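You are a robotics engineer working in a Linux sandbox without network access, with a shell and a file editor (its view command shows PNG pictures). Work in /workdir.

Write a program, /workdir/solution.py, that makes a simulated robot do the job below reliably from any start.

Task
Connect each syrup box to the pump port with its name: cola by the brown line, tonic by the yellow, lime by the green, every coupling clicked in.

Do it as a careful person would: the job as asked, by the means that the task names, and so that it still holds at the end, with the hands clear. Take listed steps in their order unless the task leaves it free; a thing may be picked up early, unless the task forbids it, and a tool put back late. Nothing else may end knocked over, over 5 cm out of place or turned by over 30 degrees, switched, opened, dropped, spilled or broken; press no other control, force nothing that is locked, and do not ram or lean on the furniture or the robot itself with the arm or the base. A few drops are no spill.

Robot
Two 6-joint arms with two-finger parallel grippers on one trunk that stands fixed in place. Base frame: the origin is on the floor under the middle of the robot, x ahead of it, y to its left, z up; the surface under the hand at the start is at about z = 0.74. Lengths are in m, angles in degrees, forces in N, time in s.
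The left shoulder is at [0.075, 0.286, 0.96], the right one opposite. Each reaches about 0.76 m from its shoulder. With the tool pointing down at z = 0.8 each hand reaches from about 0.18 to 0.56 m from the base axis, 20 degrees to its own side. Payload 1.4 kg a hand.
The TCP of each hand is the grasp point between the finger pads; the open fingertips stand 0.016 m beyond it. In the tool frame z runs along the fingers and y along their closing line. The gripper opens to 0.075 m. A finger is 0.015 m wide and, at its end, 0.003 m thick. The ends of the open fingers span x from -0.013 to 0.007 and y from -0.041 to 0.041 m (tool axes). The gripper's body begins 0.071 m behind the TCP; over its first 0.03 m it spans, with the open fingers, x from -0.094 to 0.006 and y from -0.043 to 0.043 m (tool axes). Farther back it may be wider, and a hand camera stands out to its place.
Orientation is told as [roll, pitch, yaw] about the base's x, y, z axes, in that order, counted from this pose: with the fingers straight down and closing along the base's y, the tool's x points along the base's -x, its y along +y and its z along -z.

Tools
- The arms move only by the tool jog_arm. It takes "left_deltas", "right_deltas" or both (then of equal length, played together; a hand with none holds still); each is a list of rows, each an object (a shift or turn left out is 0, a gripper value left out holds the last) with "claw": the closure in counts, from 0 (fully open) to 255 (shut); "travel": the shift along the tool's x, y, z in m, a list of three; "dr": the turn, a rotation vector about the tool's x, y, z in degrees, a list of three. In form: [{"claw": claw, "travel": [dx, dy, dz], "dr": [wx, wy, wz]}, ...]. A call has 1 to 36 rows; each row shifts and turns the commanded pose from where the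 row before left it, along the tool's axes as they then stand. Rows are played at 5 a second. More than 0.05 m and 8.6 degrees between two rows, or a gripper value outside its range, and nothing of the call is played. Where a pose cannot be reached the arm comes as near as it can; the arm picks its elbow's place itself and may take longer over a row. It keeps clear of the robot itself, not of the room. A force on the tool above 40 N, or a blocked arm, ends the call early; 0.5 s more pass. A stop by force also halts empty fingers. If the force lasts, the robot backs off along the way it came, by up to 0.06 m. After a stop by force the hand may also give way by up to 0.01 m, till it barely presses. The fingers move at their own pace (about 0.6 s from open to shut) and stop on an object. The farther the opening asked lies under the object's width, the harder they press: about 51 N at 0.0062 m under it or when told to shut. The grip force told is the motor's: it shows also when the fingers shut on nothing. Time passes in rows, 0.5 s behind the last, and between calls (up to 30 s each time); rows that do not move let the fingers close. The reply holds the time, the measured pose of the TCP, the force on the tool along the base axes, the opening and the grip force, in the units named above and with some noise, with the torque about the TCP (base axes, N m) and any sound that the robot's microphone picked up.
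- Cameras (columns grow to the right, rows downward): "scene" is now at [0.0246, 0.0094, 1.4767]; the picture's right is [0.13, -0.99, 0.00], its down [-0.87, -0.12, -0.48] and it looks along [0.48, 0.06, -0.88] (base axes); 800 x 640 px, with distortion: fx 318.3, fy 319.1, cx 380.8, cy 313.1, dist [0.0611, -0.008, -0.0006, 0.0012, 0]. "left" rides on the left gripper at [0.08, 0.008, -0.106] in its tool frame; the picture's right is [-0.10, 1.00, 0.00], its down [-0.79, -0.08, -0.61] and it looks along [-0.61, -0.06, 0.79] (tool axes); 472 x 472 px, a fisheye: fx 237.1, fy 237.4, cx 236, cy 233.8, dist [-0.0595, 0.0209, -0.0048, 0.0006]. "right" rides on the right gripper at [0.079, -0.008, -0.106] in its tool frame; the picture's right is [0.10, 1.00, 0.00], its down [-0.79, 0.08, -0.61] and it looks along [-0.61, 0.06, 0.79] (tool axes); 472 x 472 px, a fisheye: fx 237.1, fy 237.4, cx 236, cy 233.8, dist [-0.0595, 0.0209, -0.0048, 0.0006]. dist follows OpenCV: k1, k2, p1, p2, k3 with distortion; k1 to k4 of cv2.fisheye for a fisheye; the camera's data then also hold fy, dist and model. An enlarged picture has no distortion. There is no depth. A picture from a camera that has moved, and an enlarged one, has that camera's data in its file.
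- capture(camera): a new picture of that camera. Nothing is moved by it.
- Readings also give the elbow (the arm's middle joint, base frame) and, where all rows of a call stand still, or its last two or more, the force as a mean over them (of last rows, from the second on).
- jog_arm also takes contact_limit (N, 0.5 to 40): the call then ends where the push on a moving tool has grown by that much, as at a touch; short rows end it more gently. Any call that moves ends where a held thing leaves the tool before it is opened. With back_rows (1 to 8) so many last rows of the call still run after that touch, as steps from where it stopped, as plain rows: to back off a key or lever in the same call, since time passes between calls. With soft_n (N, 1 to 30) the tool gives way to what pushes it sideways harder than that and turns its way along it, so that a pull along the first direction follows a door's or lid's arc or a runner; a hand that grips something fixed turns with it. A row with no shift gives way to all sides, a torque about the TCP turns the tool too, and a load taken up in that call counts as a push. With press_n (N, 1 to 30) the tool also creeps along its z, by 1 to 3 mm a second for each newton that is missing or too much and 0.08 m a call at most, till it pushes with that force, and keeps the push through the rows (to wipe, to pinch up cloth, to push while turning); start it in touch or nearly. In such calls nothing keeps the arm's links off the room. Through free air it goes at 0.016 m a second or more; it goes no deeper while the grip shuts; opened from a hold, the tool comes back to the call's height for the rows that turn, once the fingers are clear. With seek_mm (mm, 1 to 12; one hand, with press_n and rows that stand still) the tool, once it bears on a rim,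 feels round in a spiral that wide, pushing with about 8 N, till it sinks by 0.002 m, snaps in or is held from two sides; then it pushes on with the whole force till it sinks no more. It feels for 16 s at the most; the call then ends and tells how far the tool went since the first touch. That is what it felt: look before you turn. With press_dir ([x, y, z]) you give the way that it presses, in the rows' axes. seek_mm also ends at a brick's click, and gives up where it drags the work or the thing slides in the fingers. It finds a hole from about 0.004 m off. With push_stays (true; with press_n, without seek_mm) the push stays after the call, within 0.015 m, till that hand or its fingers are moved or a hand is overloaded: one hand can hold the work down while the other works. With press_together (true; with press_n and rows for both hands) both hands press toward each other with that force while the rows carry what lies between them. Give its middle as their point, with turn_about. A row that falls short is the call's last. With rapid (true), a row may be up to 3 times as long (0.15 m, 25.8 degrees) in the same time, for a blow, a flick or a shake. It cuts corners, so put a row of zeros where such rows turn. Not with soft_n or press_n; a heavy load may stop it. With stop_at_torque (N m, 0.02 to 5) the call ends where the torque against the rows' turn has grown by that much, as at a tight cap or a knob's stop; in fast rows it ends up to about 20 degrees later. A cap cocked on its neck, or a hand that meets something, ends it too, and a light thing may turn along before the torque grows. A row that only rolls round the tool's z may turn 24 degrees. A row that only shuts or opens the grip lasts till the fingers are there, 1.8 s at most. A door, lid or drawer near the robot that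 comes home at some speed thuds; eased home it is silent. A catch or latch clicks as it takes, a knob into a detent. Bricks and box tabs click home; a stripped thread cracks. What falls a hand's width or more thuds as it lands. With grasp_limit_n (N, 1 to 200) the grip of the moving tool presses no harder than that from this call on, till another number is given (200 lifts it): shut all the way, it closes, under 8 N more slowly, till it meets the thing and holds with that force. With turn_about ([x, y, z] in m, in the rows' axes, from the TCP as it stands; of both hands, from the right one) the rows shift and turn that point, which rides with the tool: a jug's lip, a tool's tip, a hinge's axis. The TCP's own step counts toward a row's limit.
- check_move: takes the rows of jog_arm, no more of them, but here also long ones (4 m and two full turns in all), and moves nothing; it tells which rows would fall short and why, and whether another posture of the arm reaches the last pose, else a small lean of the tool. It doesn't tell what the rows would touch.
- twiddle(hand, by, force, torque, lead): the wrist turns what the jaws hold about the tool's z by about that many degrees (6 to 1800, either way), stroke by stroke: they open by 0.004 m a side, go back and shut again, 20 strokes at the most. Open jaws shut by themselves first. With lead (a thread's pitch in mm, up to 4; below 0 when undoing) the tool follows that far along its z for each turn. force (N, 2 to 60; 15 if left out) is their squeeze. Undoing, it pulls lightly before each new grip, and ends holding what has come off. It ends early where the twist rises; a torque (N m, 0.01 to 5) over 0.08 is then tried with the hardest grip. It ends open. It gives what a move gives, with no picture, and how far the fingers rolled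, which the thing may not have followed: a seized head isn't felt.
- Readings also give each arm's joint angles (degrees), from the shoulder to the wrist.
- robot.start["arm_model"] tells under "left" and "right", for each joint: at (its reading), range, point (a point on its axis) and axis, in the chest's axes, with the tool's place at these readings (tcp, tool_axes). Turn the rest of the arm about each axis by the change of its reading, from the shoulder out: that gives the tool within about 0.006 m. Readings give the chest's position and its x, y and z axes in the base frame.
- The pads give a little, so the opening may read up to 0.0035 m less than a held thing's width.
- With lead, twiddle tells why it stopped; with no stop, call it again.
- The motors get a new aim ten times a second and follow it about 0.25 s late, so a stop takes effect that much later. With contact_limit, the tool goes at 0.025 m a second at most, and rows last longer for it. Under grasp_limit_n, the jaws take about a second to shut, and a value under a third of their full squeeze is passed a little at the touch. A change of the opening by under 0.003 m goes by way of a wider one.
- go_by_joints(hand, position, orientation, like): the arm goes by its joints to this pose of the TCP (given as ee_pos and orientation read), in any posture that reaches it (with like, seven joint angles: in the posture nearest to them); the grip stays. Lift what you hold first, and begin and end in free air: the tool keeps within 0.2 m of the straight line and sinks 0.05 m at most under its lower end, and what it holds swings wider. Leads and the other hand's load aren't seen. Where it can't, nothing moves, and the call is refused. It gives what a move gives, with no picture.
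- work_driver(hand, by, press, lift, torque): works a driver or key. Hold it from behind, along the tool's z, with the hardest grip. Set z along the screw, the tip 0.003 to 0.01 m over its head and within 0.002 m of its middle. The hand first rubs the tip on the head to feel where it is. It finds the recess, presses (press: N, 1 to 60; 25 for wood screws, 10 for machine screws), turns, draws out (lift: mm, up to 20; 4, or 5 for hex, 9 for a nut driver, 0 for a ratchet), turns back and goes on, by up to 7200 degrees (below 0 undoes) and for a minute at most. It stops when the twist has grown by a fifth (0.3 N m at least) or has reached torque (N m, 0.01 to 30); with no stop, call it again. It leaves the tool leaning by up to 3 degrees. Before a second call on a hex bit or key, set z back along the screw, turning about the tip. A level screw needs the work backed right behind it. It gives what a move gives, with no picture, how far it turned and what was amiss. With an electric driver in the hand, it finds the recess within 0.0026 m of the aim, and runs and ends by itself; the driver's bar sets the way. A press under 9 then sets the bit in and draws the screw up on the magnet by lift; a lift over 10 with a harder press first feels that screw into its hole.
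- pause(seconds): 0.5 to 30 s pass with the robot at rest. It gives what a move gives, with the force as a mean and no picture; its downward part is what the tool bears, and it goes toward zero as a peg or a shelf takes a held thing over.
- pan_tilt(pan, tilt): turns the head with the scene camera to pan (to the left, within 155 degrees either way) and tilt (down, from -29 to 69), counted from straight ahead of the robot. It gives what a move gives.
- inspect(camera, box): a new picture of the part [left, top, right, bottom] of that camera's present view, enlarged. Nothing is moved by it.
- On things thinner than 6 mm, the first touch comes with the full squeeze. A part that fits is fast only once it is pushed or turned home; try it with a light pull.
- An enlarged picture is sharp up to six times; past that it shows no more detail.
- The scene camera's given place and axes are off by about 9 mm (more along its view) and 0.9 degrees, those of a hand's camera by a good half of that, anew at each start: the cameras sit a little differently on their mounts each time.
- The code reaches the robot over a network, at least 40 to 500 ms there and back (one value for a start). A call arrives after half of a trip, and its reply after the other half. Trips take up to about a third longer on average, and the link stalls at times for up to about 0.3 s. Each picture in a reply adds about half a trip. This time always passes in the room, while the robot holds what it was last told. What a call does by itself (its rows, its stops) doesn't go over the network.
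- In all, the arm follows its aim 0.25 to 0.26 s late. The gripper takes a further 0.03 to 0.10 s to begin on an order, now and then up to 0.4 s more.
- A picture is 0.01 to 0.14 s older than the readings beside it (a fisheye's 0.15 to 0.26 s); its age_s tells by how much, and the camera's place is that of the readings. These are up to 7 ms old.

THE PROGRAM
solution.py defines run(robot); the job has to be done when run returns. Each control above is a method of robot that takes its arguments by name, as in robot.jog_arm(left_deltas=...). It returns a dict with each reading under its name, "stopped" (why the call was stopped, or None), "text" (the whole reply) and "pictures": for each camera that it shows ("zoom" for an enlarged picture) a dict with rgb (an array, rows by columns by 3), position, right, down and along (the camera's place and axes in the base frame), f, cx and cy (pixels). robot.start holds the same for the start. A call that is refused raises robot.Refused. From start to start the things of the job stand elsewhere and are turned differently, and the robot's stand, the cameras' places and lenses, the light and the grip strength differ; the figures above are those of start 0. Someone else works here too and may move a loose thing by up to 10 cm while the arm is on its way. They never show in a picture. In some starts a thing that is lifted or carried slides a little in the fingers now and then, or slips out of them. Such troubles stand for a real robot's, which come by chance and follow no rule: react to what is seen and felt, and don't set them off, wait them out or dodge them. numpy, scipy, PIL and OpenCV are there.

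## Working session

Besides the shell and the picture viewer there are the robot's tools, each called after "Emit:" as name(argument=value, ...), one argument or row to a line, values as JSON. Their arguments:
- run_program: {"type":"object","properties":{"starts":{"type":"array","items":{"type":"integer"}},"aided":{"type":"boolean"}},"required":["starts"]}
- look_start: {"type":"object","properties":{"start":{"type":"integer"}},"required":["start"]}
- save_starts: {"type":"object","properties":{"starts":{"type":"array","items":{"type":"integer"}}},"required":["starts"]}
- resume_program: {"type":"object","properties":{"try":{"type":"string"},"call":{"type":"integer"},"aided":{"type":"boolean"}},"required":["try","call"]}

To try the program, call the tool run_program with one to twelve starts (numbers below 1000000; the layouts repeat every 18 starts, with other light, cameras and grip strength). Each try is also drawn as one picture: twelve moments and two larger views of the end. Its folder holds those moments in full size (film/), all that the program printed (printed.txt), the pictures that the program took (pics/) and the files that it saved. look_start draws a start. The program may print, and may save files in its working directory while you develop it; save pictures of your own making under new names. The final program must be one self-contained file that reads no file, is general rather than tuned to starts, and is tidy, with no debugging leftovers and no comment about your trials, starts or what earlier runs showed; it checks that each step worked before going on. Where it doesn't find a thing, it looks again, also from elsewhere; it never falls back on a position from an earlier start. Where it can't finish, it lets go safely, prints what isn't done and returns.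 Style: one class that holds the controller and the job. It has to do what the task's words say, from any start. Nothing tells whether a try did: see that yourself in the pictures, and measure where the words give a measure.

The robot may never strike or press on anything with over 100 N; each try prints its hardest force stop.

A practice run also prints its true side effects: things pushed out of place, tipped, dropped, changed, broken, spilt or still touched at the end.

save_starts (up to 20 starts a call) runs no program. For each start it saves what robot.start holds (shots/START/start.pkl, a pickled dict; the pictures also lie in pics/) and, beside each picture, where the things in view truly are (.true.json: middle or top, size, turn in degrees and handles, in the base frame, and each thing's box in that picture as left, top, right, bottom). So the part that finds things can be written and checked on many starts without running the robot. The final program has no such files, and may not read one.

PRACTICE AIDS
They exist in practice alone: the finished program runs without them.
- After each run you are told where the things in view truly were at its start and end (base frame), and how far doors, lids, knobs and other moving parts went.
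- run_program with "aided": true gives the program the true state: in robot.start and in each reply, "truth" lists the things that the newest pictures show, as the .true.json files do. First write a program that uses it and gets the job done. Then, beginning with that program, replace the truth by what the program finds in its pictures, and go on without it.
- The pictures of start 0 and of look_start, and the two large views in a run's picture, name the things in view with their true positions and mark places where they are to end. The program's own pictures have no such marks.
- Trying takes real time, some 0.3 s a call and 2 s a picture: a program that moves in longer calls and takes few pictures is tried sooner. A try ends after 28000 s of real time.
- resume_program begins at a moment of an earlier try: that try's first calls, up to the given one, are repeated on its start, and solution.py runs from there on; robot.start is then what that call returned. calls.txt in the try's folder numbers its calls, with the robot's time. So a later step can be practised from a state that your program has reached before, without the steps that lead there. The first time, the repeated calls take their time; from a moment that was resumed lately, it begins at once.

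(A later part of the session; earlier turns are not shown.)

```bash
cd /workdir && cat src/b_vis.py
```

```text
# ---------------------------------------------------------------- picture processing

def log_image(rgb, blur=1.0):
    return np.log(cv2.GaussianBlur(rgb.astype(np.float32), (0, 0), blur) + 10)


def sample(image, pixels):
    """Bilinear values at an array of pixels of shape (rows, columns, 2)."""
    return cv2.remap(image, np.float32(pixels), None, cv2.INTER_LINEAR, borderMode=cv2.BORDER_REPLICATE)


def peaks(score, size, least):
    return np.nonzero((score == ndimage.maximum_filter(score, size)) & (score > least))


def tints(rgb, blur=1.0, table=True):
    """For each line colour, how strongly each pixel has it, from 0 (like the wood where table is set) to 1."""
    logs = log_image(rgb, blur)
    hues = logs[..., :2] - logs[..., 1:]
    wood = ((hues > [-0.03, 0.13]) & (hues < [0.35, 0.55])).all(axis=2) & table

    def against(part):
        light, enough = logs[part, 0], part.sum() > 200 + 0.1 * wood.sum()
        usual = np.median(hues[part][light >= np.percentile(light, 60)], axis=0) if enough else WOOD_HUES
        return cv2.split(hues - np.float32(usual))

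    red, yellow = against(wood)
    shade_red, shade_yellow = against(wood & (cv2.dilate(rgb.max(axis=2), np.ones((5, 5))) < 242))
    return {"green": np.clip(np.minimum((-red - 0.12) / 0.33, (yellow + 0.13) / 0.2), 0, 1),
            "brown": np.clip((shade_red - 0.5 * np.maximum(shade_yellow - 0.05, 0) - 0.04) / 0.22, 0, 1),
            "yellow": np.clip(np.minimum((yellow - np.abs(red) - 0.08) / 0.35, (red + 0.25) / 0.1), 0, 1)}


def covered(picture, points):
    """Marks the pixels inside the convex outline of points given in the camera's frame."""
    hull = cv2.convexHull(np.int32(np.clip(project(picture, points), -9999, 9999)))
    return cv2.fillConvexPoly(np.zeros(picture["rgb"].shape[:2], np.uint8), hull, 1) > 0


def edge_maps(rgb, blur, bins=8):
    """The strength, from 0 to 1, of edges across each of several directions."""
    down, right = np.gradient(log_image(rgb, blur) - log_image(rgb, 3 * blur), axis=(0, 1))
    maps = []
    for angle in np.arange(bins) * np.pi / bins:
        across = np.linalg.norm(right * np.cos(angle) + down * np.sin(angle), axis=2)
        along = np.linalg.norm(down * np.cos(angle) - right * np.sin(angle), axis=2)
        strength = np.maximum(across - along, 0).astype(np.float32) * blur
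        maps.append(strength / (strength + 0.06))
    return maps


def direction_bins(normals, maps):
    return np.rint(np.arctan2(normals[:, 1], normals[:, 0]) * len(maps) / np.pi).astype(int) % len(maps)


def pixel_normals(picture, frame, points, tangents):
    """Pixels of a model's edge points, and the directions across the edges there."""
    pixels = project(picture, apply(frame, points))
    along = project(picture, apply(frame, points + 1e-4 * tangents)) - pixels
    along /= np.maximum(np.linalg.norm(along, axis=1, keepdims=True), 1e-12)
    return pixels, np.c_[along[:, 1], -along[:, 0]]


def shifted_views(image, pixels, reach, stride):
    """For each pixel, the image's values over a square grid of shifts."""
    shifts = np.arange(-reach, reach + 1, stride)
    columns = np.clip(np.rint(pixels[:, :1]).astype(int) + shifts, 0, image.shape[1] - 1)
    rows = np.clip(np.rint(pixels[:, 1:]).astype(int) + shifts, 0, image.shape[0] - 1)
    return image[rows[:, :, None], columns[:, None, :]]


def slid(picture, frame, shift):
    """The frame moved at its depth so that its picture shifts by so many pixels."""
    return pose(np.r_[np.asarray(shift) * frame[2, 3] / picture["f"], 0]) @ frame


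def deeper(frame, distance):
    """The frame moved away from the camera along its line of sight."""
    return pose(distance * frame[:3, 3] / np.linalg.norm(frame[:3, 3])) @ frame


def around_outline(pixels, distance):
    """Pixels spread over the convex outline of the given ones, and pixels at a distance outside it."""
    hull = cv2.convexHull(np.float32(pixels))[:, 0]
    hull, middle = np.r_[hull, hull[:1]], (hull.min(axis=0) + hull.max(axis=0)) / 2
    lengths = np.r_[0, np.cumsum(np.linalg.norm(np.diff(hull, axis=0), axis=1))]
    spokes = np.transpose([np.interp(np.arange(20) * lengths[-1] / 20, lengths, values) for values in hull.T]) - middle
    outward = spokes / np.linalg.norm(spokes, axis=1, keepdims=True)
    return middle + np.r_[0.8 * spokes, 0.4 * spokes[::2]], middle + spokes + distance * outward


def match_edges(picture, model, guesses, window, tint=None):
    """Of the guessed poses, each slid about by up to window, the one whose edges fit best, and how well.

    With tint, a pose counts for more where that image is bright inside the model's outline and dark around it.
    """
    scale = picture["f"] / guesses[0][2, 3]
    reach, stride = int(window * scale), max(1, int(round(0.0005 * scale)))
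    maps = edge_maps(picture["rgb"], max(1.2, 0.0003 * scale))
    edges = model(inverse(guesses[0])[:3, 3])
    best = (guesses[0], -1.0)
    for guess in guesses:
        pixels, normals = pixel_normals(picture, guess, *edges)
        bins = direction_bins(normals, maps)
        score = sum(shifted_views(maps[k], pixels[bins == k], reach, stride).sum(axis=0) for k in set(bins)) / len(bins)
        if tint is not None:
            inside, outside = (shifted_views(tint, part, reach, stride).mean(axis=0) for part in around_outline(pixels, 0.003 * scale))
            score = np.sqrt(score * (0.05 + 0.95 * np.maximum(inside - outside, 0)))
        row, column = np.unravel_index(score.argmax(), score.shape)
        if score[row, column] > best[1]:
            best = (slid(picture, guess, stride * np.array([column, row]) - reach), score[row, column])
    return best


def nearest_edges(image, pixels, normals, reach):
    """How far along each normal the best edge lies, and its strength."""
    steps = np.arange(-reach - 1, reach + 1.1, 0.5)
    lines = pixels[:, None] + steps[:, None] * normals[:, None]
    along = normals[:, None, ::-1] * [1, -1]
    profiles = np.mean([sample(image, lines + side * along) for side in (-1.5, 0, 1.5)], axis=0)
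    strength = np.linalg.norm(profiles[:, 2:] - profiles[:, :-2], axis=2)
    peaks = (strength[:, 1:-1] >= strength[:, :-2]) & (strength[:, 1:-1] >= strength[:, 2:])
    merit = peaks * np.sqrt(strength[:, 1:-1]) * np.exp(-0.5 * (steps[2:-2] / reach) ** 2)
    best, index = merit.argmax(axis=1), np.arange(len(pixels))
    before, peak, after = (strength[index, best + k] for k in range(3))
    fine = 0.25 * (before - after) / np.minimum(before - 2 * peak + after, -1e-9)
    height, width = image.shape[:2]
    inside = ((pixels > 3) & (pixels < [width - 4, height - 4])).all(axis=1) & peaks.any(axis=1)
    return steps[best + 2] + np.clip(fine, -0.5, 0.5), np.where(inside, peak, 0)


def fit_edges(picture, model, frame, expected, spread, reaches, clear=None):
    """Fits a model's edges to a picture. Gives its pose in the camera's frame and the share of edges found.

    model(eye) lists the edge points and tangents that show from eye; spread tells how far each of the six
    coordinates may stray from the expected pose; clear marks the pixels that nothing else hides.
    """
    image = np.sqrt(cv2.GaussianBlur(picture["rgb"].astype(np.float32), (0, 0), 0.8))
    for reach in reaches:
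        points, tangents = model(inverse(frame)[:3, 3])
        if clear is not None:
            shown = cv2.remap(clear, np.float32([project(picture, apply(frame, points))]), None, cv2.INTER_NEAREST)[0] > 0
            points, tangents = points[shown], tangents[shown]
        if len(points) < 8:
            return frame, 0.0
        pixels, normals = pixel_normals(picture, frame, points, tangents)
        distance, strength = nearest_edges(image, pixels, normals, reach)
        targets, trust = pixels + distance[:, None] * normals, np.clip((strength - 0.05) / 0.25, 0, 1)

        def misses(step):
            return np.sum((project(picture, apply(nudged(frame, step), points)) - targets) * normals, axis=1)

        slopes = np.transpose([(misses(1e-6 * unit) + distance) / 1e-6 for unit in np.eye(6)])
        step, drift = np.zeros(6), offset(expected, frame)
        for _ in range(6):
            weights = 0.3 * trust / (1 + ((slopes @ step - distance) / (0.3 * reach)) ** 2)
            step = np.linalg.solve(slopes.T @ (slopes * weights[:, None]) + np.diag(spread ** -2.0),
                                   slopes.T @ (weights * distance) - drift / spread ** 2)
        found = np.mean(trust * (np.abs(misses(step)) < 1.2))
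        frame = nudged(frame, step)
    return frame, found


def spread(millimetres, degrees):
    return np.r_[np.ones(3) * millimetres / 1000, np.radians(np.ones(3) * degrees)]


def along_segment(start, end, count):
    fractions = (np.arange(count)[:, None] + 0.75) / (count + 0.5)
    span = np.subtract(end, start)
    return start + fractions * span, np.tile(span / np.linalg.norm(span), (count, 1))


def joined(edges):
    points, tangents = zip(*edges)
    return np.vstack(points), np.vstack(tangents)


# ---------------------------------------------------------------- the coupling, seen from a hand

def coupling_edges(eye):
    """The edges of the bevelled eight-sided body that show from eye."""
    half, radius = BODY_LENGTH / 2, BODY_WIDTH / 2
    profile = np.array([(-half, 0), (-half, radius - REAR_BEVEL), (REAR_BEVEL - half, radius),
                        (half - FRONT_BEVEL, radius), (half, radius - FRONT_BEVEL), (half, 0)])

    def vertex(ring, side):
        angle, reach = (side - 0.5) * np.pi / 4, profile[ring, 1] / np.cos(np.pi / 8)
        return np.array([profile[ring, 0], reach * np.sin(angle), reach * np.cos(angle)])

    def shows(band, side):
        (run, rise), angle = profile[band + 1] - profile[band], side * np.pi / 4
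        return (eye - vertex(band, side)) @ [-rise, run * np.sin(angle), run * np.cos(angle)] > 0

    edges = []
    for side in range(8):
        if shows(2, side) or shows(2, side - 1):
            edges.append(along_segment(vertex(2, side), vertex(3, side), 8))
        for ring in range(1, 5):
            if side != 4 and (shows(ring - 1, side) or shows(ring, side)):
                edges.append(along_segment(vertex(ring, side), vertex(ring, side + 1), 5))
    return joined(edges)


def fit_coupling(picture, tint, guesses, window, freedom):
    """The best fit of a coupling from the guessed poses, how well its colour and outline match, the share of edges found."""
    matches = [match_edges(picture, coupling_edges, guesses, window, image) for image in (tint, None)]
    fits = [fit_edges(picture, coupling_edges, frame, frame, freedom, (5, 4, 3, 2, 2)) for frame, _ in matches]
    frame, found = max(fits, key=lambda fit: fit[1])
    return frame, matches[0][1], found


def find_lying_coupling(picture, colour, expected, window):
    """The pose, in the camera's frame, of a coupling on the table near the expected one, and how sure that is."""
    def guesses(yaws, depths):
        return [deeper(expected @ pose(rotation=turn(yaw=yaw)), depth) for yaw in yaws for depth in depths]

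    tint = tints(picture["rgb"], 1.5)[colour]
    if window > 0.01:
        expected, _ = match_edges(picture, coupling_edges, guesses((0, -9, 9, -18, 18), (0, -0.015, 0.015, -0.03, 0.03, 0.045)), window, tint)
    return fit_coupling(picture, tint, guesses((0, -5, 5), (0, -0.006, 0.006)), 0.008, spread(10, [3, 3, 6]))


def find_held_coupling(picture, colour, expected, window):
    """The pose, in the camera's frame, of a coupling between the fingers, and how sure that is."""
    guesses = [deeper(expected @ pose(rotation=turn(pitch=pitch)), depth)
               for pitch in (range(-9, 10, 3) if window < 0.008 else range(-28, 29, 4)) for depth in (0, -0.8 * window, 0.8 * window)]
    return fit_coupling(picture, tints(picture["rgb"], 1.5)[colour], guesses, window, spread(5, [2, 4, 2]))


# ---------------------------------------------------------------- the fingers, seen from their hand

def finger_edges(width):
    """The outline of both fingertips in the tool's frame."""
    edges = []
    for side in (1, -1):
        (tip, tip_front, tip_outer), (knee, knee_front, knee_outer) = finger_sections(width, side)[:2]
        edges += [along_segment(tip, tip_outer, 6), along_segment(tip, tip_front, 6),
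                  along_segment(tip_front, knee_front, 10), along_segment(tip_outer, (tip_outer + 2 * knee_outer) / 3, 10)]
    return joined(edges)


def find_fingers(picture, expected, width):
    """The pose of the tool in its camera's frame, and the share of the fingers' outline found."""
    guesses = [deeper(expected, depth) for depth in np.arange(-0.012, 0.0121, 0.002)]
    frame, score = match_edges(picture, lambda eye: finger_edges(width), guesses, 0.014)
    frame, found = fit_edges(picture, lambda eye: finger_edges(width), frame, frame, spread(5, 0.3), (4, 3, 2, 2))
    return frame, score, found


def finger_sections(width, side):
    """For each cut across a finger: its inner back corner, inner front corner and outer back corner."""
    return np.array([[(FINGER_CORNER[0], side * width / 2, z), (front, side * width / 2, z),
                      (FINGER_CORNER[0], side * (width / 2 + thickness), z)] for z, front, thickness in FINGER_CUTS])


def clear_of_hand(picture, tool, width, held=None):
    """Marks the pixels that neither the gripper nor the coupling in it hides; poses are in the camera's frame."""
    parts = [apply(tool, list(itertools.product((0.007, -0.09), (-0.045, 0.045), (-0.06, -0.075))))]
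    for side in (1, -1):
        sections = finger_sections(width, side)
        parts += [apply(tool, sections[k:k + 2].reshape(-1, 3)) for k in range(len(sections) - 1)]
    if held is not None:
        ring = np.array([(0, np.cos(angle), np.sin(angle)) for angle in (np.arange(8) + 0.5) * np.pi / 4])
        for back, front, radius in ((-0.05, 0, 0.006), (-BODY_LENGTH / 2, BODY_LENGTH / 2, 0.0098), (0, NOSE_TIP, 0.0047)):
            parts.append(apply(held, np.r_[radius * ring + [back, 0, 0], radius * ring + [front, 0, 0]]))
    hidden, size = np.any([covered(picture, part) for part in parts], axis=0), int(0.012 * picture["f"]) + 1
    hidden = cv2.dilate(np.uint8(hidden), cv2.getStructuringElement(cv2.MORPH_ELLIPSE, (size, size)))
    return np.pad(1 - hidden[1:-1, 1:-1], 1)


# ---------------------------------------------------------------- ports

def face_view(picture, frame, image, half_size, pitch):
    """The image as it would look head-on in the plane x = 0 of a frame, with the y and z of each pixel."""
    y, z = np.meshgrid(*(np.arange(half, -half, -pitch) for half in half_size))
    pixels = project(picture, apply(frame, np.c_[np.zeros(y.size), y.ravel(), z.ravel()])).reshape(*y.shape, 2)
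    return cv2.remap(image, np.float32(pixels), None, cv2.INTER_LINEAR), y, z


def hole_scores(picture, frame, half_size, clear=None):
    """How much each place in a frame's plane x = 0 looks like a dark hole in a white block, with its y and z."""
    pitch = 0.0008
    whiteness = log_image(picture["rgb"])[..., 2]
    shown = np.ones_like(whiteness) if clear is None else clear.astype(np.float32)
    view, y, z = face_view(picture, frame, np.dstack([shown, shown * whiteness, shown * whiteness ** 2]), half_size, pitch)
    radius = np.hypot(*np.mgrid[-14:15, -14:15]) * pitch
    parts = []
    for area in (radius < 0.7 * HOLE_RADIUS, (radius > 1.3 * HOLE_RADIUS) & (radius < 0.011)):
        share, first, second = cv2.split(cv2.filter2D(view, -1, np.float32(area) / area.sum(), borderType=cv2.BORDER_CONSTANT))
        mean = first / np.maximum(share, 1e-6)
        parts.append((share, mean, np.sqrt(np.maximum(second / np.maximum(share, 1e-6) - mean ** 2, 0))))
    (hole_share, hole, hole_noise), (ring_share, ring, ring_noise) = parts
    score = (ring - hole) / (np.abs(ring - hole) + 2 * hole_noise + 2 * ring_noise + 0.2)
    return score * np.clip(hole_share / 0.6, 0, 1) * np.clip(ring_share / 0.45, 0, 1), y, z


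def hole_edges(centre=0.0, count=36):
    angles = np.arange(count) * 2 * np.pi / count
    sine, cosine, zero = np.sin(angles), np.cos(angles), np.zeros(count)
    return np.c_[zero, centre + HOLE_RADIUS * cosine, HOLE_RADIUS * sine], np.c_[zero, -sine, cosine]


def find_hole(picture, expected, window, clear):
    """The pose, in the camera's frame, of a port near the expected one, and how sure that is."""
    best = (expected, -1.0)
    for depth in np.array([0, -0.5, 0.5, -1, 1]) * min(window, 0.016):
        plane = deeper(expected, depth)
        scores, y, z = hole_scores(picture, plane, (window + 0.012, window + 0.012), clear)
        index = scores.argmax()
        if scores.flat[index] > best[1]:
            best = (plane @ pose([0, y.flat[index], z.flat[index]]), scores.flat[index])
    frame, score = best
    frame, found = fit_edges(picture, lambda eye: hole_edges(), frame, frame, spread(15, 0.1), (8, 5, 3, 2, 2), clear)
    return frame, score, found


def row_turn(picture, frame, corners, rolls, yaws, clear=True):
    """The turn of a frame that lays its y along the long straight edges of what lies between the corners."""
    down, right = np.gradient(log_image(picture["rgb"])[..., 1])
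    strength, region = np.abs(down), covered(picture, apply(frame, corners))
    above, below = np.roll(strength, 1, axis=0), np.roll(strength, -1, axis=0)
    rows, columns = np.nonzero(region & clear & (strength > np.maximum(1.5 * np.abs(right), 0.02)) & (strength > np.maximum(above, below)))
    above, strength, below, side = above[rows, columns], strength[rows, columns], below[rows, columns], down[rows, columns] > 0
    lines = rays(picture, np.c_[columns, rows + 0.5 * (above - below) / (above - 2 * strength + below)]) @ frame[:3, :3]

    def sharpness(rotation):
        ahead, _, up = (lines @ rotation).T
        bins = np.int32(3 * picture["f"] * (np.arctan2(up, ahead) + 2.5 + 3.5 * side))
        return np.sum(ndimage.gaussian_filter1d(np.bincount(bins, strength / (strength + 0.05), 1), 2.0) ** 2)

    return pose(rotation=max((turn(roll, 0, yaw) for roll in rolls for yaw in yaws), key=sharpness))


def station_edges(kind, places, free):
    """The edges of a row of ports at places along y, some of them free, and of the wall behind them."""
    body, block, edges = BODIES[kind], BLOCK_WIDTH / 2, [hole_edges(y, 16) for y in free]
    for y in places:
        edges.append(along_segment((0.001, y - 0.01, -block), (0.001, y + 0.01, -block), 8))
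        edges += [along_segment((0.001, side, -0.01), (0.001, side, 0.01), 8) for side in (y - block, y + block)]
        edges += [along_segment((BLOCK_DEPTH, y - half, z), (BLOCK_DEPTH, y + half, z), 24) for z, half in body.level_edges]
    sides = np.array([places - body.half_width, places + body.half_width])
    for side in sides.flat if kind == "box" else (sides.min(), sides.max()):
        edges.append(along_segment((BLOCK_DEPTH, side, -0.035), (BLOCK_DEPTH, side, 0.03), 12))
    return joined(edges)


def station_corners(kind, places):
    """The corners of a block that holds the front part of a row of ports."""
    body = BODIES[kind]
    sides = min(places) - body.half_width - 0.008, max(places) + body.half_width + 0.008
    return list(itertools.product((0.01, 0.07), sides, (-HOLE_HEIGHT - 0.002, body.top)))


def find_station(picture, kind, places, free, expected, clear):
    """The pose, in the camera's frame, of the port at place 0 in a row of ports, and how sure that is."""
    scores, y, z = hole_scores(picture, expected, (np.abs(places).max() + 0.06, 0.045), clear)
    anchors = [(scores[at] - 2 * abs(y[at] - place), expected @ pose([0, y[at], z[at]]), pose([0, -place, 0]))
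               for at in zip(*peaks(scores, 15, 0.45)) for place in free if abs(y[at] - place) < 0.11]
    if not anchors:
        return expected, 0.0, 0.0
    anchors = sorted(anchors, key=lambda anchor: -anchor[0])[:8]
    level = row_turn(picture, anchors[0][1] @ anchors[0][2], station_corners(kind, places),
                     np.arange(-7, 7.1, 0.25), range(-16, 17), clear)
    edges, maps = station_edges(kind, places, free), np.array(edge_maps(picture["rgb"], 1.8))

    def score(guess):
        pixels, normals = pixel_normals(picture, guess, *edges)
        columns, rows = np.clip(np.rint(pixels).astype(int), 0, np.subtract(clear.shape[::-1], 1)).T
        return np.mean(np.where(clear[rows, columns], maps[direction_bins(normals, maps), rows, columns], 0.15))

    guess = max((deeper(hole, depth) @ level @ pose(rotation=turn(pitch=pitch)) @ along for _, hole, along in anchors
                 for depth in np.arange(-0.04, 0.041, 0.004) for pitch in (0, -3, 3)),
                key=lambda guess: score(guess) - 0.5 * abs(offset(expected, guess)[1]))
    frame, found = fit_edges(picture, lambda eye: edges, guess, pose(guess[:3, 3], (expected @ level)[:3, :3]),
                             spread(15, [0.4, 1.5, 0.6]), (4, 4, 3, 2, 2), clear)
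    return frame, score(frame), found
```

```bash
cd /workdir && cat src/c_scene.py; cat tools/ed.py tools/lib.py; ls tools runs | head -120
```

```text
# ---------------------------------------------------------------- the table, seen from above

def top_view(picture, frame, image, half_size, pitch):
    """The image as it would look from above in the plane z = 0 of a frame, x up, with the x and y of each pixel."""
    plane = inverse(camera_pose(picture)) @ frame @ pose(rotation=turn(pitch=90))
    view, y, x = face_view(picture, plane, image, half_size[::-1], pitch)
    return view, x, y


def lettering(name, width, height):
    """The name in bold capitals, filling so many pixels."""
    canvas = np.zeros((90, 400), np.uint8)
    cv2.putText(canvas, name, (10, 75), cv2.FONT_HERSHEY_SIMPLEX, 2.6, 255, 13, cv2.LINE_AA)
    left, top, columns, rows = cv2.boundingRect(canvas)
    letters = cv2.resize(canvas[top:top + rows, left:left + columns], (width, height), interpolation=cv2.INTER_AREA)
    return cv2.GaussianBlur(np.pad(np.float32(letters), 2), (0, 0), 1.0)


def read_label(picture, hole, kind):
    """For each name, how well it fits the label over a hole, and the yaw at which it fits best."""
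    pitch, body = 0.001, BODIES[kind]
    grey = np.float32(picture["rgb"]).mean(axis=2)
    words = {name: [lettering(name, width, height) for width, height in body.letters] for name in LINES}
    fits = {name: (0.0, 0.0) for name in LINES}
    for yaw in range(-24, 25, 3):
        label = pose(hole, turn(yaw=yaw)) @ pose([body.label, 0, body.top])
        view = cv2.GaussianBlur(top_view(picture, label, grey, (0.015, body.half_width - 0.003), pitch)[0], (0, 0), 1.0)
        for name in LINES:
            fit = max(np.abs(cv2.matchTemplate(view, word, cv2.TM_CCOEFF_NORMED)).max() for word in words[name])
            fits[name] = max(fits[name], (fit, yaw))
    return fits


def find_ports(picture):
    """The free ports in a picture from above, as (fit, kind, name, pose)."""
    to_camera, plane = inverse(camera_pose(picture)), pose([0.52, 0.05, TABLE + HOLE_HEIGHT])
    scores, y, z = hole_scores(picture, to_camera @ plane, (0.55, 0.2))
    index = peaks(scores, 15, 0.45)
    pixels = project(picture, apply(to_camera @ plane, np.c_[0 * y[index], y[index], z[index]]))
    ports = []
    for hole in on_level(picture, pixels, plane[2, 3]):
        fits = [(fit, kind, name, yaw) for kind in BODIES for name, (fit, yaw) in read_label(picture, hole, kind).items()]
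        fit, kind, name, yaw = max(fits)
        ports.append((fit, kind, name, pose(hole, turn(yaw=yaw))))
    return ports


def line_images(picture, solids):
    """For each colour, where the picture shows it outside the solids."""
    to_camera = inverse(camera_pose(picture))
    table = covered(picture, apply(to_camera, list(itertools.product((0.28, 0.46), (-0.24, 0.28), [TABLE]))))
    hidden = np.any([covered(picture, apply(to_camera @ frame, list(itertools.product(*zip(low, high)))))
                     for frame, low, high in solids], axis=0)
    return {colour: np.clip(2.5 * tint - 0.4, 0, 1) * ~hidden for colour, tint in tints(picture["rgb"], 0.7, table).items()}


def values_at(picture, image, points):
    """The image's values where the picture shows points of the base frame."""
    return sample(image, [project(picture, apply(inverse(camera_pose(picture)), points))])[0]


def find_couplings(picture, image):
    """The couplings that lie on the table in the image of one colour, as (score, pose), the likeliest first."""
    pitch, middle = 0.0015, pose([0.42, 0.06, TABLE + BODY_WIDTH / 2])
    tint, x, y = top_view(picture, middle, image, (0.3, 0.62), pitch)
    tint = cv2.morphologyEx(tint, cv2.MORPH_CLOSE, np.ones((5, 5)))
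    solid = cv2.blur(tint, (9, 9))
    solid[:32], solid[-32:], solid[:, :32], solid[:, -32:] = 0, 0, 0, 0
    rows, columns = np.nonzero((solid > 0.55) & (cv2.blur(tint, (31, 31)) < 0.6))
    if not len(rows):
        return []
    widened, yaws = cv2.dilate(tint, np.ones((3, 3))), np.arange(0, 360, 6)

    def share(image, yaw, along, across):
        points = np.array(list(itertools.product(along, across))) / 1000 @ turn(yaw=yaw)[:2, :2].T
        down, right = np.rint(-points.T / pitch).astype(int)
        return image[rows[:, None] + down, columns[:, None] + right].mean(axis=1)

    def score(yaw):
        body, beside = share(tint, yaw, range(-14, 15, 4), (-7, -3, 0, 3, 7)), share(tint, yaw, range(-28, 25, 4), (-14, 14))
        nose, ferrule = share(tint, yaw, range(21, 42, 4), (-3, 0, 3)), share(tint, yaw, (-23, -20), (-4, 0, 4))
        hose = share(widened, yaw, range(-42, -29, 3), (-2, 2))
        return (body * (1 - beside)) ** 2 * (1 - 0.7 * nose) * (1 - 0.4 * ferrule) * (0.5 + 0.5 * hose)

    scores, best, turned = np.array([score(yaw) for yaw in yaws]), np.zeros_like(tint), np.zeros_like(tint)
    best[rows, columns], turned[rows, columns] = scores.max(axis=0), yaws[scores.argmax(axis=0)]
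    best += 0.01 * cv2.GaussianBlur(tint, (0, 0), 6)
    return sorted(((best[at], pose(apply(middle, [x[at], y[at], 0]), turn(yaw=turned[at])))
                   for at in zip(*peaks(best, 21, 0.1))), key=lambda found: -found[0])


def lined_up(ports):
    """The poses of a row of ports, turned alike so that they face across the row."""
    places = np.array([port[:3, 3] for port in ports])
    yaw = -np.degrees(np.arctan(np.polyfit(places[:, 1], places[:, 0], 1)[0]))
    return [pose(place, turn(yaw=yaw)) for place in places]


# ---------------------------------------------------------------- room for the hand

def port_solids(kind, port, plugged):
    """The body behind a port, its block and any coupling in it, each as (frame, lowest corner, highest corner)."""
    body, block = BODIES[kind], BLOCK_WIDTH / 2
    side = body.half_width + 0.004
    solids = [(port, (BLOCK_DEPTH, -side, -HOLE_HEIGHT), (BLOCK_DEPTH + BODY_DEPTH, side, body.top)),
              (port, (0, -block, -block), (BLOCK_DEPTH, block, block))]
    return solids + plugged * [(port, (-0.045, -0.012, -0.01), (0, 0.012, 0.01))]


def hand_points(width):
    """Points on the outside of the gripper and its camera, in the tool's frame."""
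    fractions = np.linspace(0, 1, 6)[:, None, None, None]
    back, front, outer = np.transpose([finger_sections(width, side) for side in (1, -1)], (2, 1, 0, 3))
    cuts = np.concatenate([back, front, outer, front + outer - back, outer + (front - back) / 2], axis=1)
    fingers = (cuts[:-1] * fractions + cuts[1:] * (1 - fractions)).reshape(-1, 3)
    body = itertools.product(np.linspace(-0.094, 0.006, 6), (-0.043, 0, 0.043), (-0.071, -0.1))
    camera = itertools.product((0.065, 0.098), (-0.022, 0.022), (-0.09, -0.122))
    return np.vstack([fingers, list(body), list(camera)])


def clearance(points, solids, slack=0.0):
    local = [(apply(inverse(frame), points), low, high) for frame, low, high in solids]
    return min((np.maximum(low - inside, inside - high).max(axis=1) - slack).min() for inside, low, high in local)


def room_for_hand(tool, width, solids):
    """How far the hand stays from the solids, allowing for a lean that its readings do not show."""
    points = hand_points(width)
    return clearance(apply(tool, points), solids, 0.002 + 0.06 * np.linalg.norm(points - FINGER_CORNER, axis=1))


def make_grip(tilt, roll, skew, play):
    """A way to take a lying coupling: the tool's pose in its frame, the opening, and how it lies in the shut hand.

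    The hand leans back by tilt and sideways by roll and stands askew by skew; the closing fingers set the
    coupling straight. play is the room between it and each open finger.
    """
    across = np.radians((skew + 90) % 180 - 90)
    width = BODY_WIDTH / np.cos(across) + 0.02 * abs(np.tan(across)) + 2 * play
    corner = [-0.009 - (30 - max(tilt, 15)) * 0.00015, 0, max(-0.006, (width / 2 + 0.002) * np.sin(np.radians(abs(roll))) - 0.0075)]
    square = tool_pose(corner, tilt) @ pose(-FINGER_CORNER)
    flip = pose(rotation=turn(yaw=skew - np.degrees(across)))
    return SimpleNamespace(tool=pose(rotation=turn(roll, 0, skew)) @ square, width=width, held=inverse(flip @ square),
                           swept=apply(pose(rotation=turn(yaw=skew)), [(x, side * y, 0) for x in (-0.006, 0, 0.006) for side in (1, -1)
                                                                       for y in np.linspace(width / 2 - play + 0.003, width / 2 + 0.006, 5)]),
                           cost=(30 - tilt) / 8 + abs(roll) / 5 + abs(np.degrees(across)) / 8 - 100 * play,
                           plugs=tilt >= 15 and abs(skew) < 90)
def sub(path, old, new, count=1):
    s=open(path).read(); assert old in s, ('missing', old[:80]); open(path,'w').write(s.replace(old,new) if count==0 else s.replace(old,new,count))
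def block(path, start, end, new):
    s=open(path).read(); i=s.index(start); j=s.index(end,i+len(start)) if end else len(s); open(path,'w').write(s[:i]+new+s[j:])
A,B,C,D,E=('/workdir/src/'+f for f in('a_geom.py','b_vis.py','c_scene.py','d_job.py','e_dev.py'))
import pickle,glob,sys,time
def load_src(ns):
    for f in sorted(glob.glob('/workdir/src/[a-d]_*.py')): exec(compile(open(f).read(),f,'exec'),ns)
load_src(globals())
np.set_printoptions(precision=4,suppress=True,linewidth=200)
def draw(pic,frame,pts,im=None,col=(255,0,255),S=1):
    if im is None: im=cv2.resize(pic['rgb'][:,:,::-1],None,fx=S,fy=S,interpolation=cv2.INTER_CUBIC)
    for p in project(pic,apply(frame,pts)): cv2.circle(im,tuple(int(v) for v in np.rint(((p+.5)*S-.5)*16)),12,col,-1,cv2.LINE_AA,4)
    return im
def grid(ims,cols,out='/workdir/v/a.png',H=None):
    if H: ims=[cv2.resize(i,(i.shape[1]*H//i.shape[0],H),interpolation=cv2.INTER_AREA) for i in ims]
    h=max(i.shape[0] for i in ims);w=max(i.shape[1] for i in ims)
    ims=[np.pad(i,((0,h-i.shape[0]),(0,w-i.shape[1]),(0,0))) for i in ims]
    while len(ims)%cols: ims.append(ims[0]*0)
    cv2.imwrite(out,np.vstack([np.hstack(ims[r:r+cols]) for r in range(0,len(ims),cols)]))
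def label(im,t): cv2.putText(im,t,(3,16),0,.55,(255,255,0),1,cv2.LINE_AA); return im
def ang(f): return Rotation.from_matrix(f[:3,:3]).as_euler('xyz',degrees=True).round(1)
def rec(r): return pickle.load(open(glob.glob(f'/workdir/runs/{r}/rec.pkl')[0],'rb'))
def unpack(a):
    return {**a,'rgb':cv2.imdecode(a['rgb'],1)} if isinstance(a,dict) and a.get('packed') else a
def recs(r):
    R=pickle.load(open(glob.glob(f'/workdir/runs/{r}/rec.pkl')[0],'rb'))
    for x in R: x['args']=[unpack(a) for a in x['args']]
    return R
def topdown(pic,pitch=.002):
    v=top_view(pic,pose([.38,.04,.745]),pic['rgb'][:,:,::-1].copy(),(.26,.46),pitch)[0]
    for x in (.2,.3,.4,.5): cv2.line(v,(0,int((.64-x)/pitch)),(8,int((.64-x)/pitch)),(255,0,255))
    return v
runs:
002_start10
003_start10
004_start10
005_start10
006_start10
007_start0
007_start13
008_start0
009_start0
010_start0
011_start18
011_start21
011_start23
011_start27
011_start29
011_start35
012_start0
012_start13
013_start0
013_start11
013_start14
013_start16
013_start17
013_start18
013_start3
013_start36
013_start5
013_start54
013_start7
013_start9
014_start17
015_start36
016_start18
017_start7
018_start16
021_start180
021_start181
021_start182
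021_start183
021_start187
021_start189
021_start191
021_start194
021_start196
021_start197

tools:
base.py
col.py
crop.py
ed.py
fake.py
kin.py
kin_cls.py
lg.sh
lib.py
m1.py
mkres.py
mont.py
ov.py
recm.py
sh.py
starts.py
summ.py
t1.py
t10.py
t11.py
t12.py
t13.py
t14.py
t15.py
t16.py
t17.py
t18.py
t19.py
t2.py
t20.py
t21.py
t22.py
t23.py
t24.py
t25.py
t3.py
t4.py
t5.py
t6.py
t7.py
t8.py
t9.py
xp.py
```

```bash
cd /workdir && cat tools/lg.sh tools/ov.py tools/sh.py tools/xp.py tools/summ.py tools/fake.py; sed -n 55,125p runs/021_start196/log.txt | cut -c1-190
```

```text
#!/bin/bash
# lg.sh run range [run range...]
while [ $# -gt 0 ]; do echo "-- $1"; sed -n "$2p" /workdir/runs/$1/log.txt | sed 's/array//g; s/, dtype=float32//; s/  */ /g; s/find_//; s/_coupling//; s/[][(),]//g; s/\. / /g; s/ [0-9.]*s$//' | cut -c1-190; shift 2; done
# ov.py run[:i,j] ... : overview pictures seen from above
exec(open('/workdir/tools/lib.py').read())
ims=[]
for a in sys.argv[2:]:
    r,_,sel=a.partition(':'); R=[(i,x) for i,x in enumerate(recs(r)) if x['fn']=='find_couplings']
    if sel: R=[R[k] for k in eval('['+sel+']')]
    ims+=[label(topdown(x['args'][0]),f"{r} #{i} {x['key'][0]} {x['key'][1]}") for i,x in R]
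grid(ims,int(sys.argv[1]))
# sh.py cols size run:i,j ... : recorded pictures with the fitted model
exec(open('/workdir/tools/lib.py').read())
ims=[]
for a in sys.argv[3:]:
    r,_,sel=a.partition(':'); R=recs(r)
    for i in eval('['+sel+']'):
        x=R[i]; pic=x['args'][0]; o=x['out']; fn=x['fn']
        if fn=='find_station': im=draw(pic,o[0],station_edges(*x['args'][1:4])[0]); im[x['args'][5]==0]//=2
        elif fn=='find_hole': im=draw(pic,o[0],hole_edges()[0]); im[x['args'][3]==0]//=2
        elif fn.endswith('_coupling'): im=draw(pic,o[0],coupling_edges(inverse(o[0])[:3,3])[0])
        elif fn=='find_fingers': im=draw(pic,o[0],finger_edges(x['args'][2])[0])
        else: im=pic['rgb'][:,:,::-1].copy()
        ims.append(label(im,f'{r} #{i}'))
grid(ims,int(sys.argv[1]),H=int(sys.argv[2]))
# harness for resumed experiments: exec after setting RUN, HAND, REC_I (index of find_hole record)
exec(open('/workdir/tools/lib.py').read())
def mm(v): return (np.asarray(v) * [1e3, 1e3, 1e3, 57.3, 57.3, 57.3][:len(v)]).round(1)
def revive(robot, run, hand, i):
    R=pickle.load(open(f'/workdir/runs/{run}/rec.pkl','rb'))
    st=pickle.load(open(f"/workdir/shots/{int(run.split('start')[1])%18}/start.pkl",'rb'))
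    now=robot.start
    class Fake: start={**st,'chest position':now['chest position'],'chest axes':now['chest axes']}
    m=LineFitter(Fake); m.robot=robot; m.reply=now; m.arm=m.arms[hand]
    x=R[i]; f=[y for y in R if y['fn']=='find_fingers' and y['hand']==hand][0]
    m.arm.mount_error=inverse(f['args'][1])@f['out'][0]
    cam=x['tool']@inverse(m.arm.mount_error)@inverse(x['tool'])@camera_pose(x['args'][0])
    m.held=x['held']; return m, cam@x['out'][0]
def tell(m,port,name=''):
    c=inverse(port)@m.tool()@m.held; h=m.arm.hand
    extra=[l[:70] for l in m.reply['text'].split('\n') if not l.startswith(('left_','right_','t:','chest','head','stops so')) and 'joints allow' not in l]
    print(name,'tip',mm(apply(c,[NOSE_TIP,0,0])),ang(c),'F',np.round(port[:3,:3].T@m.reply[h+'_wrist_force'],0),'T',np.round(port[:3,:3].T@m.reply[h+'_ft_torque'],2),extra)
import sys,re,glob
for r in sys.argv[1:]:
  for d in sorted(glob.glob(f'/workdir/runs/{r}'),key=lambda d:int(d.split('start')[-1].split('_')[0])):
    out=[];cur=None
    for n,l in enumerate(open(d+'/log.txt'),1):
        if l.startswith('order'): out.append(l.split()[1])
        if l.startswith('=='):
            m=re.match(r"== \('(\w)\w*', '(\w)",l); out.append(f'| {m[1]}{m[2]}@{n}')
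        if 'grip choice' in l: out.append(l.split()[2][0].upper()+('' if 'True' in l else '(lay)'))
        if 'SETBACK' in l:
            s=l.split('SETBACK')[1]
            for k,v in (('out of reach','REACH'),('get round','ROUND'),('40 N','F40'),('blocked','BLOCK'),('coupling was not where','LOC'),('port was not','PORT'),('hole was','HOLE'),('in the fingers','HELD'),('not to be seen','UNSEEN'),('squarely','SQUARE'),('click','NOCLICK'),('stuck','STUCK'),('left the','DROP')):
                if k in s: out.append(v);break
            else: out.append(s.strip()[:40])
        if 'SNAP' in l: out.append('ok')
        if 'Traceback' in l: out.append('EXC')
    print(d.split('/')[-1],' '.join(out))
# a dry run against a robot that replays recorded results, to catch slips in the code
exec(open('/workdir/tools/lib.py').read())
S=pickle.load(open('/workdir/shots/0/start.pkl','rb')); R=recs('012_start0')
class Fake:
    Refused=RuntimeError
    def __init__(s): s.start=S; s.r=dict(S); s.T={h:pose(S[h+'_ee_pos'],turn(*S[h+'_orientation'])@FINGERS_DOWN) for h in HANDS}; s.n=0
    def out(s,text=''):
        for h in HANDS: s.r[h+'_ee_pos']=s.T[h][:3,3]; s.r[h+'_orientation']=Rotation.from_matrix(s.T[h][:3,:3]@FINGERS_DOWN).as_euler('xyz',degrees=True)
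        s.r.update(text=text,stopped=None,t=s.r['t']+1); return dict(s.r)
    def jog_arm(s,**k):
        (h,rows),=k.items(); h=h.split('_')[0]; assert 1<=len(rows)<=36; s.n+=len(rows)
        for r in rows:
            assert np.linalg.norm(r['travel'])<=.05 and np.linalg.norm(r['dr'])<=8.6,r
            s.T[h]=nudged(s.T[h],np.r_[r['travel'],np.radians(r['dr'])])
            if 'claw' in r: s.r[h+'_width']=max(.0165,.075*(1-r['claw']/255))
        return s.out('heard: snap' if max(sys._getframe(4).f_locals.get('forces',[0]))>20 else '')
    def go_by_joints(s,hand,position,orientation,like): s.T[hand]=tool_pose(position); return s.out()
    def check_move(s,**k): return {'text':''}
    def pan_tilt(s,**k): return s.out()
    def capture(s,camera): return S
    def inspect(s,camera,box):
        if camera=='scene':
            y=sys._getframe(2).f_locals['y_range'][0]; return {'pictures':{'zoom':R[0 if y==-.05 else 1 if y==-.36 else 2]['args'][0]}}
        c=s.T[camera]@inverse(pose(S[camera+'_ee_pos'],turn(*S[camera+'_orientation'])@FINGERS_DOWN))@camera_pose(S['pictures'][camera])
        return {'pictures':{'zoom':{**R[5]['args'][0],'position':c[:3,3],'right':c[:3,0],'down':c[:3,1],'along':c[:3,2]}}}
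def find_fingers(p,e,w): return e,1,1
def find_lying_coupling(p,c,e,w): return e,1,1
find_held_coupling=find_lying_coupling
def find_hole(p,e,w,c): return e,1,1
def find_station(p,k,pl,fr,e,c): return e,1,1
_fc=find_couplings
def find_couplings(p,i):
    r=_fc(p,i)[:2]; m=CUR[0]; r.sort(key=lambda e:abs(e[1][1,3]-m.ports[m.key][1,3])); return r
import os; os.chdir('/tmp'); exec(open('/workdir/src/e_dev.py').read())
Dev.nose=lambda s:np.array([.014,0,0]); Dev.check_work=lambda s:None
f=Fake(); t0=time.time(); run(f); print('rows',f.n,'%.1fs'%(time.time()-t0))
  grip 0.0164 49.5
    reach err [-1.6  5.5 -0.5] miss [-0.4  0.1 -0.4  0.9  0.6  0.1] lag [-0.   0.2 -0.2  0.6 -0.2 -0.2] t 90.8
  #25 find_station (array([-7.4, 21.6,  9.5,  1.8, -3.8,  0. ]), array([0.59, 0.74], dtype=float32)) 1.0s
    reach err [-5.4 -4.7 -8.6] miss [ 0.  -0.8 -0.  -1.2  0.2  0.3] lag [-0.  -0.2 -0.2 -0.  -0.1 -0.2] t 93.6
  #26 find_held_coupling (0.004, array([-0.8,  1.2,  1.1,  1.7,  0. , -0.1]), array([0.62, 0.65])) 0.6s
    corner [-6.4 -1.4 -6.9]
  #27 find_hole (array([  3.2,  -4.3, -13.5]), array([0.32, 0.16], dtype=float32)) 0.1s
    reach err [ 1.3  0.4 -1.8] miss [ 0.1 -0.4  0.2  0.3  0.1  0.3] lag [ 0.  -0.4 -0.1 -0.  -0.1  0. ] t 95.4
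  #28 find_held_coupling (0.004, array([-1.2, -1.9, -0.9, -0.8,  0.4, -1.5]), array([0.65, 0.79])) 0.6s
    corner [-5.1  0.5 -6. ]
  #29 find_hole (array([-4.2, -3.2,  3.2]), array([0.73, 0.91], dtype=float32)) 0.1s
    reach err [-2.9  0.6  0.6] miss [-0.2  0.2 -0.1 -0.5  0.2 -0.1] lag [ 0.  -0.4 -0.1 -0.  -0.1  0. ] t 98.1
    bear 8 tip [ 5.9 -2.5  2.2] [-0.3 -0.1 -0.1] F [-7.  0. -1.]
    bear 26 tip [ 5.1 -2.4  1. ] [-0.8  0.6  0.4] F [-8. -2.  1.]
    bear 0 tip [ 2.3  0.8 -3.4] [-0.3  0.6  0.6] F [ 2.  2. -0.]
    bear -3 tip [-11.3   0.7  -8.1] [-0.9  1.7  0.9] F [ 2.  2. -1.]
    reach err [-0.3  0.8  1.4] miss [-0.   0.2  0.  -0.1  0.1 -0.2] lag [ 0.  -0.4 -0.1 -0.  -0.1  0. ] t 107.2
    reach err [-3.1  0.6 -2.6] miss [-0.3  0.4 -1.4  0.8 -0.1 -0.3] lag [-0.1 -0.1 -0.8  0.4 -0.1  0. ] t 109.1
  #30 find_station (array([-1.8,  0.7,  0.6,  0.4, -0.3,  0. ]), array([0.61, 0.81], dtype=float32)) 1.3s
    reach err [-0.   0.5  0.4] miss [-0.1 -0.5  1.1 -1.2 -0.2 -0.3] lag [-0.2 -0.4 -0.2 -0.2 -0.1 -0.1] t 112.2
  #31 find_held_coupling (0.004, array([ 1.2,  1.6,  0.6,  0.1, -0.2,  0.6]), array([0.68, 0.79])) 0.7s
    corner [-6.4 -1.  -6.6]
  #32 find_hole (array([ 8.2, -1. ,  0.2]), array([0.78, 1.  ], dtype=float32)) 0.1s
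    reach err [-5.1  6.9 15.5] miss [-0.7  1.6  0.5 -1.7  0.5  0.1] lag [-0.2 -0.4 -0.2 -0.2 -0.1 -0.1] t 115.0
    bear 8 tip [14.9  6.6 18.5] [ 1.8 -2.3 -0.3] F [-8.  0.  2.]
    bear 26 tip [15.7  7.5 15.9] [ 0.5 -0.   1. ] F [-9.  0.  4.]
    bear 31 tip [16.4  7.6 15.3] [0.5 0.4 1. ] F [-10.   0.   5.]
    bear 31 tip [16.3  8.2 14.8] [0.5 0.7 1.1] F [-9.  2.  6.]
   ! 129.9 ['stopped in row 8 (right hand): the arm was blocked; the commanded pose is now the measured one']
    bear 31 tip [16.1 10.2 16.5] [1.  0.2 3.3] F [-3.  0.  3.]
    bear 31 tip [17.4  6.1 15.2] [ 0.7  2.  -0.8] F [-11.   0.   4.]
    bear 31 tip [15.6  1.7 13.5] [-1.3  4.1  1.8] F [-9.  5.  7.]
   ! 139.3 ['stopped in row 8 (right hand): the arm was blocked; the commanded pose is now the measured one']
    bear 31 tip [14.2  2.3 16.9] [0.9 0.6 2.1] F [-4.  3. -0.]
    bear 0 tip [18.4 -3.5 17.3] [0.1 0.4 0.5] F [-3. -2. -0.]
    bear -3 tip [15.7 -1.3 16.7] [0.2 0.5 0.2] F [-3. -4.  0.]
    bear -6 tip [13.   0.6 16.3] [0.1 0.7 0.5] F [ 2. -0.  2.]
    bear -9 tip [ 6.3  2.8 16.1] [-0.4  1.   0.8] F [ 4. -0.  6.]
    bear -12 tip [-53.4  -3.5  -9.7] [-3.8 10.4  4.3] F [0. 0. 0.]
    reach err [ 7.4 -5.5  3.4] miss [ 0.6 -0.6  1.7 -1.2 -1.2  0.6] lag [-0.2 -0.4 -0.2 -0.2 -0.1 -0.1] t 146.8
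    reach err [ 8.6 -5.9 -3.3] miss [ 0.7 -3.3  5.7 -3.4 -1.2  0.3] lag [ 0.2 -1.1  0.5 -1.  -0.1  0. ] t 148.6
  #33 find_station (array([-10.2,  -6.2,   0.4,  -0.1,  -0.1,   3.1]), array([0.62, 0.78], dtype=float32)) 1.0s
    reach err [ 6.9 -6.   3.4] miss [ 0.6 -0.   0.6 -0.4 -1.3  0.3] lag [ 0.5 -1.1  0.8 -1.2 -0.8  0.2] t 151.5
  #34 find_held_coupling (0.004, array([-0.1,  0.2,  0.8, -0.2, -0.6,  0.4]), array([0.65, 0.75])) 0.6s
    corner [-6.4 -1.2 -7.3]
  #35 find_hole (array([ 4.9, -0.4,  3.1]), array([0.72, 1.  ], dtype=float32)) 0.1s
    reach err [5.3 0.3 8.9] miss [ 0.2  0.2  1.5 -0.9 -0.4  0.2] lag [ 0.5 -1.1  0.8 -1.2 -0.8  0.2] t 153.9
    bear 8 tip [18.2 -1.2 12.9] [-0.2 -0.9 -0. ] F [-11.  -1.  -1.]
    bear 26 tip [18.6  0.  10.7] [-0.9  1.   0.9] F [-8.  0.  3.]
    bear 31 tip [ 29.1 -19.1  10.8] [-2.5  0.7 -0.1] F [-9. -4.  0.]
   ! 165.8 ['stopped in row 10 (right hand): the arm was blocked; the commanded pose is now the measured one']
    bear 31 tip [16.5 -0.1 12.6] [-1.2  0.6 -0. ] F [-4.  2.  2.]
   ! 168.5 ['stopped in row 10 (right hand): the arm was blocked; the commanded pose is now the measured one']
    bear 31 tip [14.2  1.5 11.8] [-0.7  1.4  3.6] F [-2. -0.  1.]
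   ! 171.1 ['stopped in row 10 (right hand): the arm was blocked; the commanded pose is now the measured one']
    bear 31 tip [16.3 -1.3 12.7] [ 1.   1.  -1.7] F [-2.  1.  1.]
   ! 173.4 ['stopped in row 9 (right hand): the arm was blocked; the commanded pose is now the measured one']
    bear 31 tip [16.2 -0.4 13.3] [-0.7  3.3  0.5] F [-1.  1.  1.]
   ! 176.1 ['stopped in row 11 (right hand): the arm was blocked; the commanded pose is now the measured one']
    bear 31 tip [15.6 -1.8 13.5] [ 1.2 -0.7  0.7] F [-5.  2.  1.]
    bear 0 tip [11.9  1.9 13.2] [0.4 0.7 1.1] F [-3. -2.  0.]
    bear -3 tip [ 9.   3.7 11.3] [-0.2  0.2  0.5] F [2. 1. 3.]
    bear -6 tip [ 4.2  5.4 10.7] [0.  0.4 0.7] F [4. 1. 3.]
    bear -9 tip [-47.   -2.4 -15.1] [-2.9  9.1  2.8] F [ 1. -0.  0.]
    reach err [4.1 0.1 5.4] miss [ 0.1  0.3  0.3  0.1 -0.5 -0. ] lag [ 0.5 -1.1  0.8 -1.2 -0.8  0.2] t 182.3
  SETBACK the coupling did not click in t 182.3
  lay [ 0.482 -0.114  0.752] -88.66056737259784
    reach err [-1.   0.3  5.8] miss [-0.3  0.5  0.3 -0.  -1.3  6.5] lag [ 0.5 -1.1  0.8 -1.2 -0.8  0.2] t 187.9
== ('pump', 'LIME') t 193.8
  #36 find_ports [('bL', 0.92, [0.546, 0.178]), ('bT', 0.92, [0.545, 0.282]), ('bC', 0.88, [0.544, 0.385])] 1.6s
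  #37 find_ports [('pT', 0.9, [0.549, -0.105]), ('pL', 0.89, [0.548, -0.025])] 1.0s
```

View /workdir/start0/pics/000_scene.png

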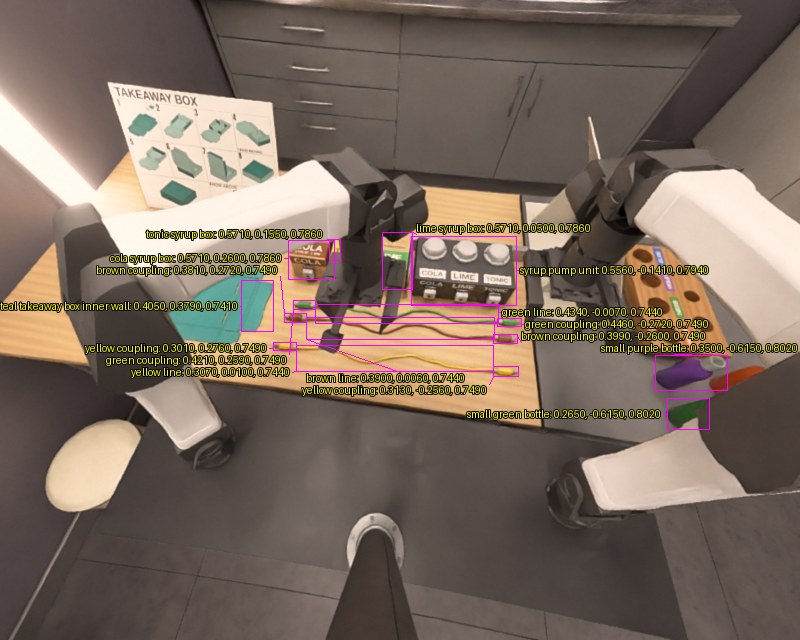

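```bash
cd /workdir && cat tools/t24.py; grep -n "bear 8" runs/021_start189/log.txt | cut -c1-100
```

```text
exec(open('/workdir/tools/lib.py').read())
X=[];Y=[];N=[]
for d in sorted(glob.glob('/workdir/runs/021_*')):
    R=pickle.load(open(d+'/rec.pkl','rb'))
    for i,x in enumerate(R):
        if x['fn']=='find_fingers':
            globals().setdefault('ME',{})[x['hand']]=inverse(x['args'][1])@x['out'][0]
        if x['fn']=='find_station' and x['out'][1]>.45:
            nxt=[y for y in R[i+1:i+3] if y['fn']=='find_hole' and y['out'][1]>.5 and y['out'][2]>.7]
            if not nxt: continue
            y=nxt[0]; E=ME[x['hand']]
            cam=lambda r:r['tool']@inverse(E)@inverse(r['tool'])@camera_pose(r['args'][0])
            a=cam(x)@x['out'][0]; b=cam(y)@y['out'][0]; e=cam(x)@x['args'][4]
            true=turn(yaw=heading(e)); Re=a[:3,:3]@true.T
            D=y['tool'][:3,3]-x['tool'][:3,3]
            X.append(1e3*(np.eye(3)-Re)@D); Y.append(1e3*(b-a)[:3,3]); N.append((d[-3:],i,x['key'][0][0]))
X=np.array(X);Y=np.array(Y); print(len(X),'mean',Y.mean(0),'sd',Y.std(0),'pred sd',X.std(0),'resid mean',(Y-X).mean(0),'sd',(Y-X).std(0),'max',np.abs(Y).max(0),np.abs(Y-X).max(0))
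for k in range(3): print(k,np.polyfit(X[:,k],Y[:,k],1),np.corrcoef(X[:,k],Y[:,k])[0,1])
33:    bear 8 tip [ 0.1 -0.3 -3.7] [ 0.2  1.1 -0.8] F [-8.  0.  0.]
62:    bear 8 tip [-1.3  0.9 -6.7] [ 0.4  1.2 -0.4] F [-7.  2.  0.]
78:    bear 8 tip [ 0.6 -0.8  2.6] [-0.   0.7 -0.6] F [-6.  1. -0.]
115:    bear 8 tip [-2.1  0.  -4.4] [ 0.3  1.1 -0.4] F [-7.  0. -0.]
131:    bear 8 tip [ 0.5 -1.  -3. ] [ 0.1  0.7 -0.8] F [-6.  0. -1.]
146:    bear 8 tip [ 0.3 -0.7  1.3] [ 0.1  0.8 -0.7] F [-7.  0.  0.]
183:    bear 8 tip [ 0.1 -0.8 -2.5] [ 0.   0.5 -0.6] F [-6. -1. -1.]
199:    bear 8 tip [ 1.3 -0.1 -3.3] [ 0.1  0.4 -0.7] F [-6.  0. -0.]
215:    bear 8 tip [ 0.4 -1.2  2.5] [-0.1  0.5 -0.7] F [-7.  1. -0.]
252:    bear 8 tip [ 0.   0.2 -2.3] [-0.   0.5 -0.1] F [-7. -1. -1.]
268:    bear 8 tip [ 1.4  0.3 -4.8] [ 0.2  0.3 -0.4] F [-7.  0. -1.]
284:    bear 8 tip [-0.1 -0.6  0.5] [ 0.   0.9 -1. ] F [-7.  0.  0.]
337:    bear 8 tip [4.7 1.8 1.2] [0.  0.  0.5] F [-8.  1.  0.]
349:    bear 8 tip [ 9.6 -4.4  0.7] [-0.7 -0.4 -0.6] F [-5. -0. -3.]
433:    bear 8 tip [ 0.5  0.3 -4.6] [ 0.1  0.7 -0. ] F [-6.  1. -0.]
446:    bear 8 tip [ 1.1  3.2 -5. ] [0.2 0.8 0.3] F [-7.  2. -2.]
458:    bear 8 tip [7.9 1.8 4.2] [-0.1 -0.6  0.4] F [-6.  1. -2.]
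491:    bear 8 tip [11.  -3.4  1.1] [-0.2 -1.  -0.5] F [-6. -2. -3.]
524:    bear 8 tip [8.5 1.4 2.9] [ 0.4 -0.8  0.3] F [-8.  1. -2.]
```

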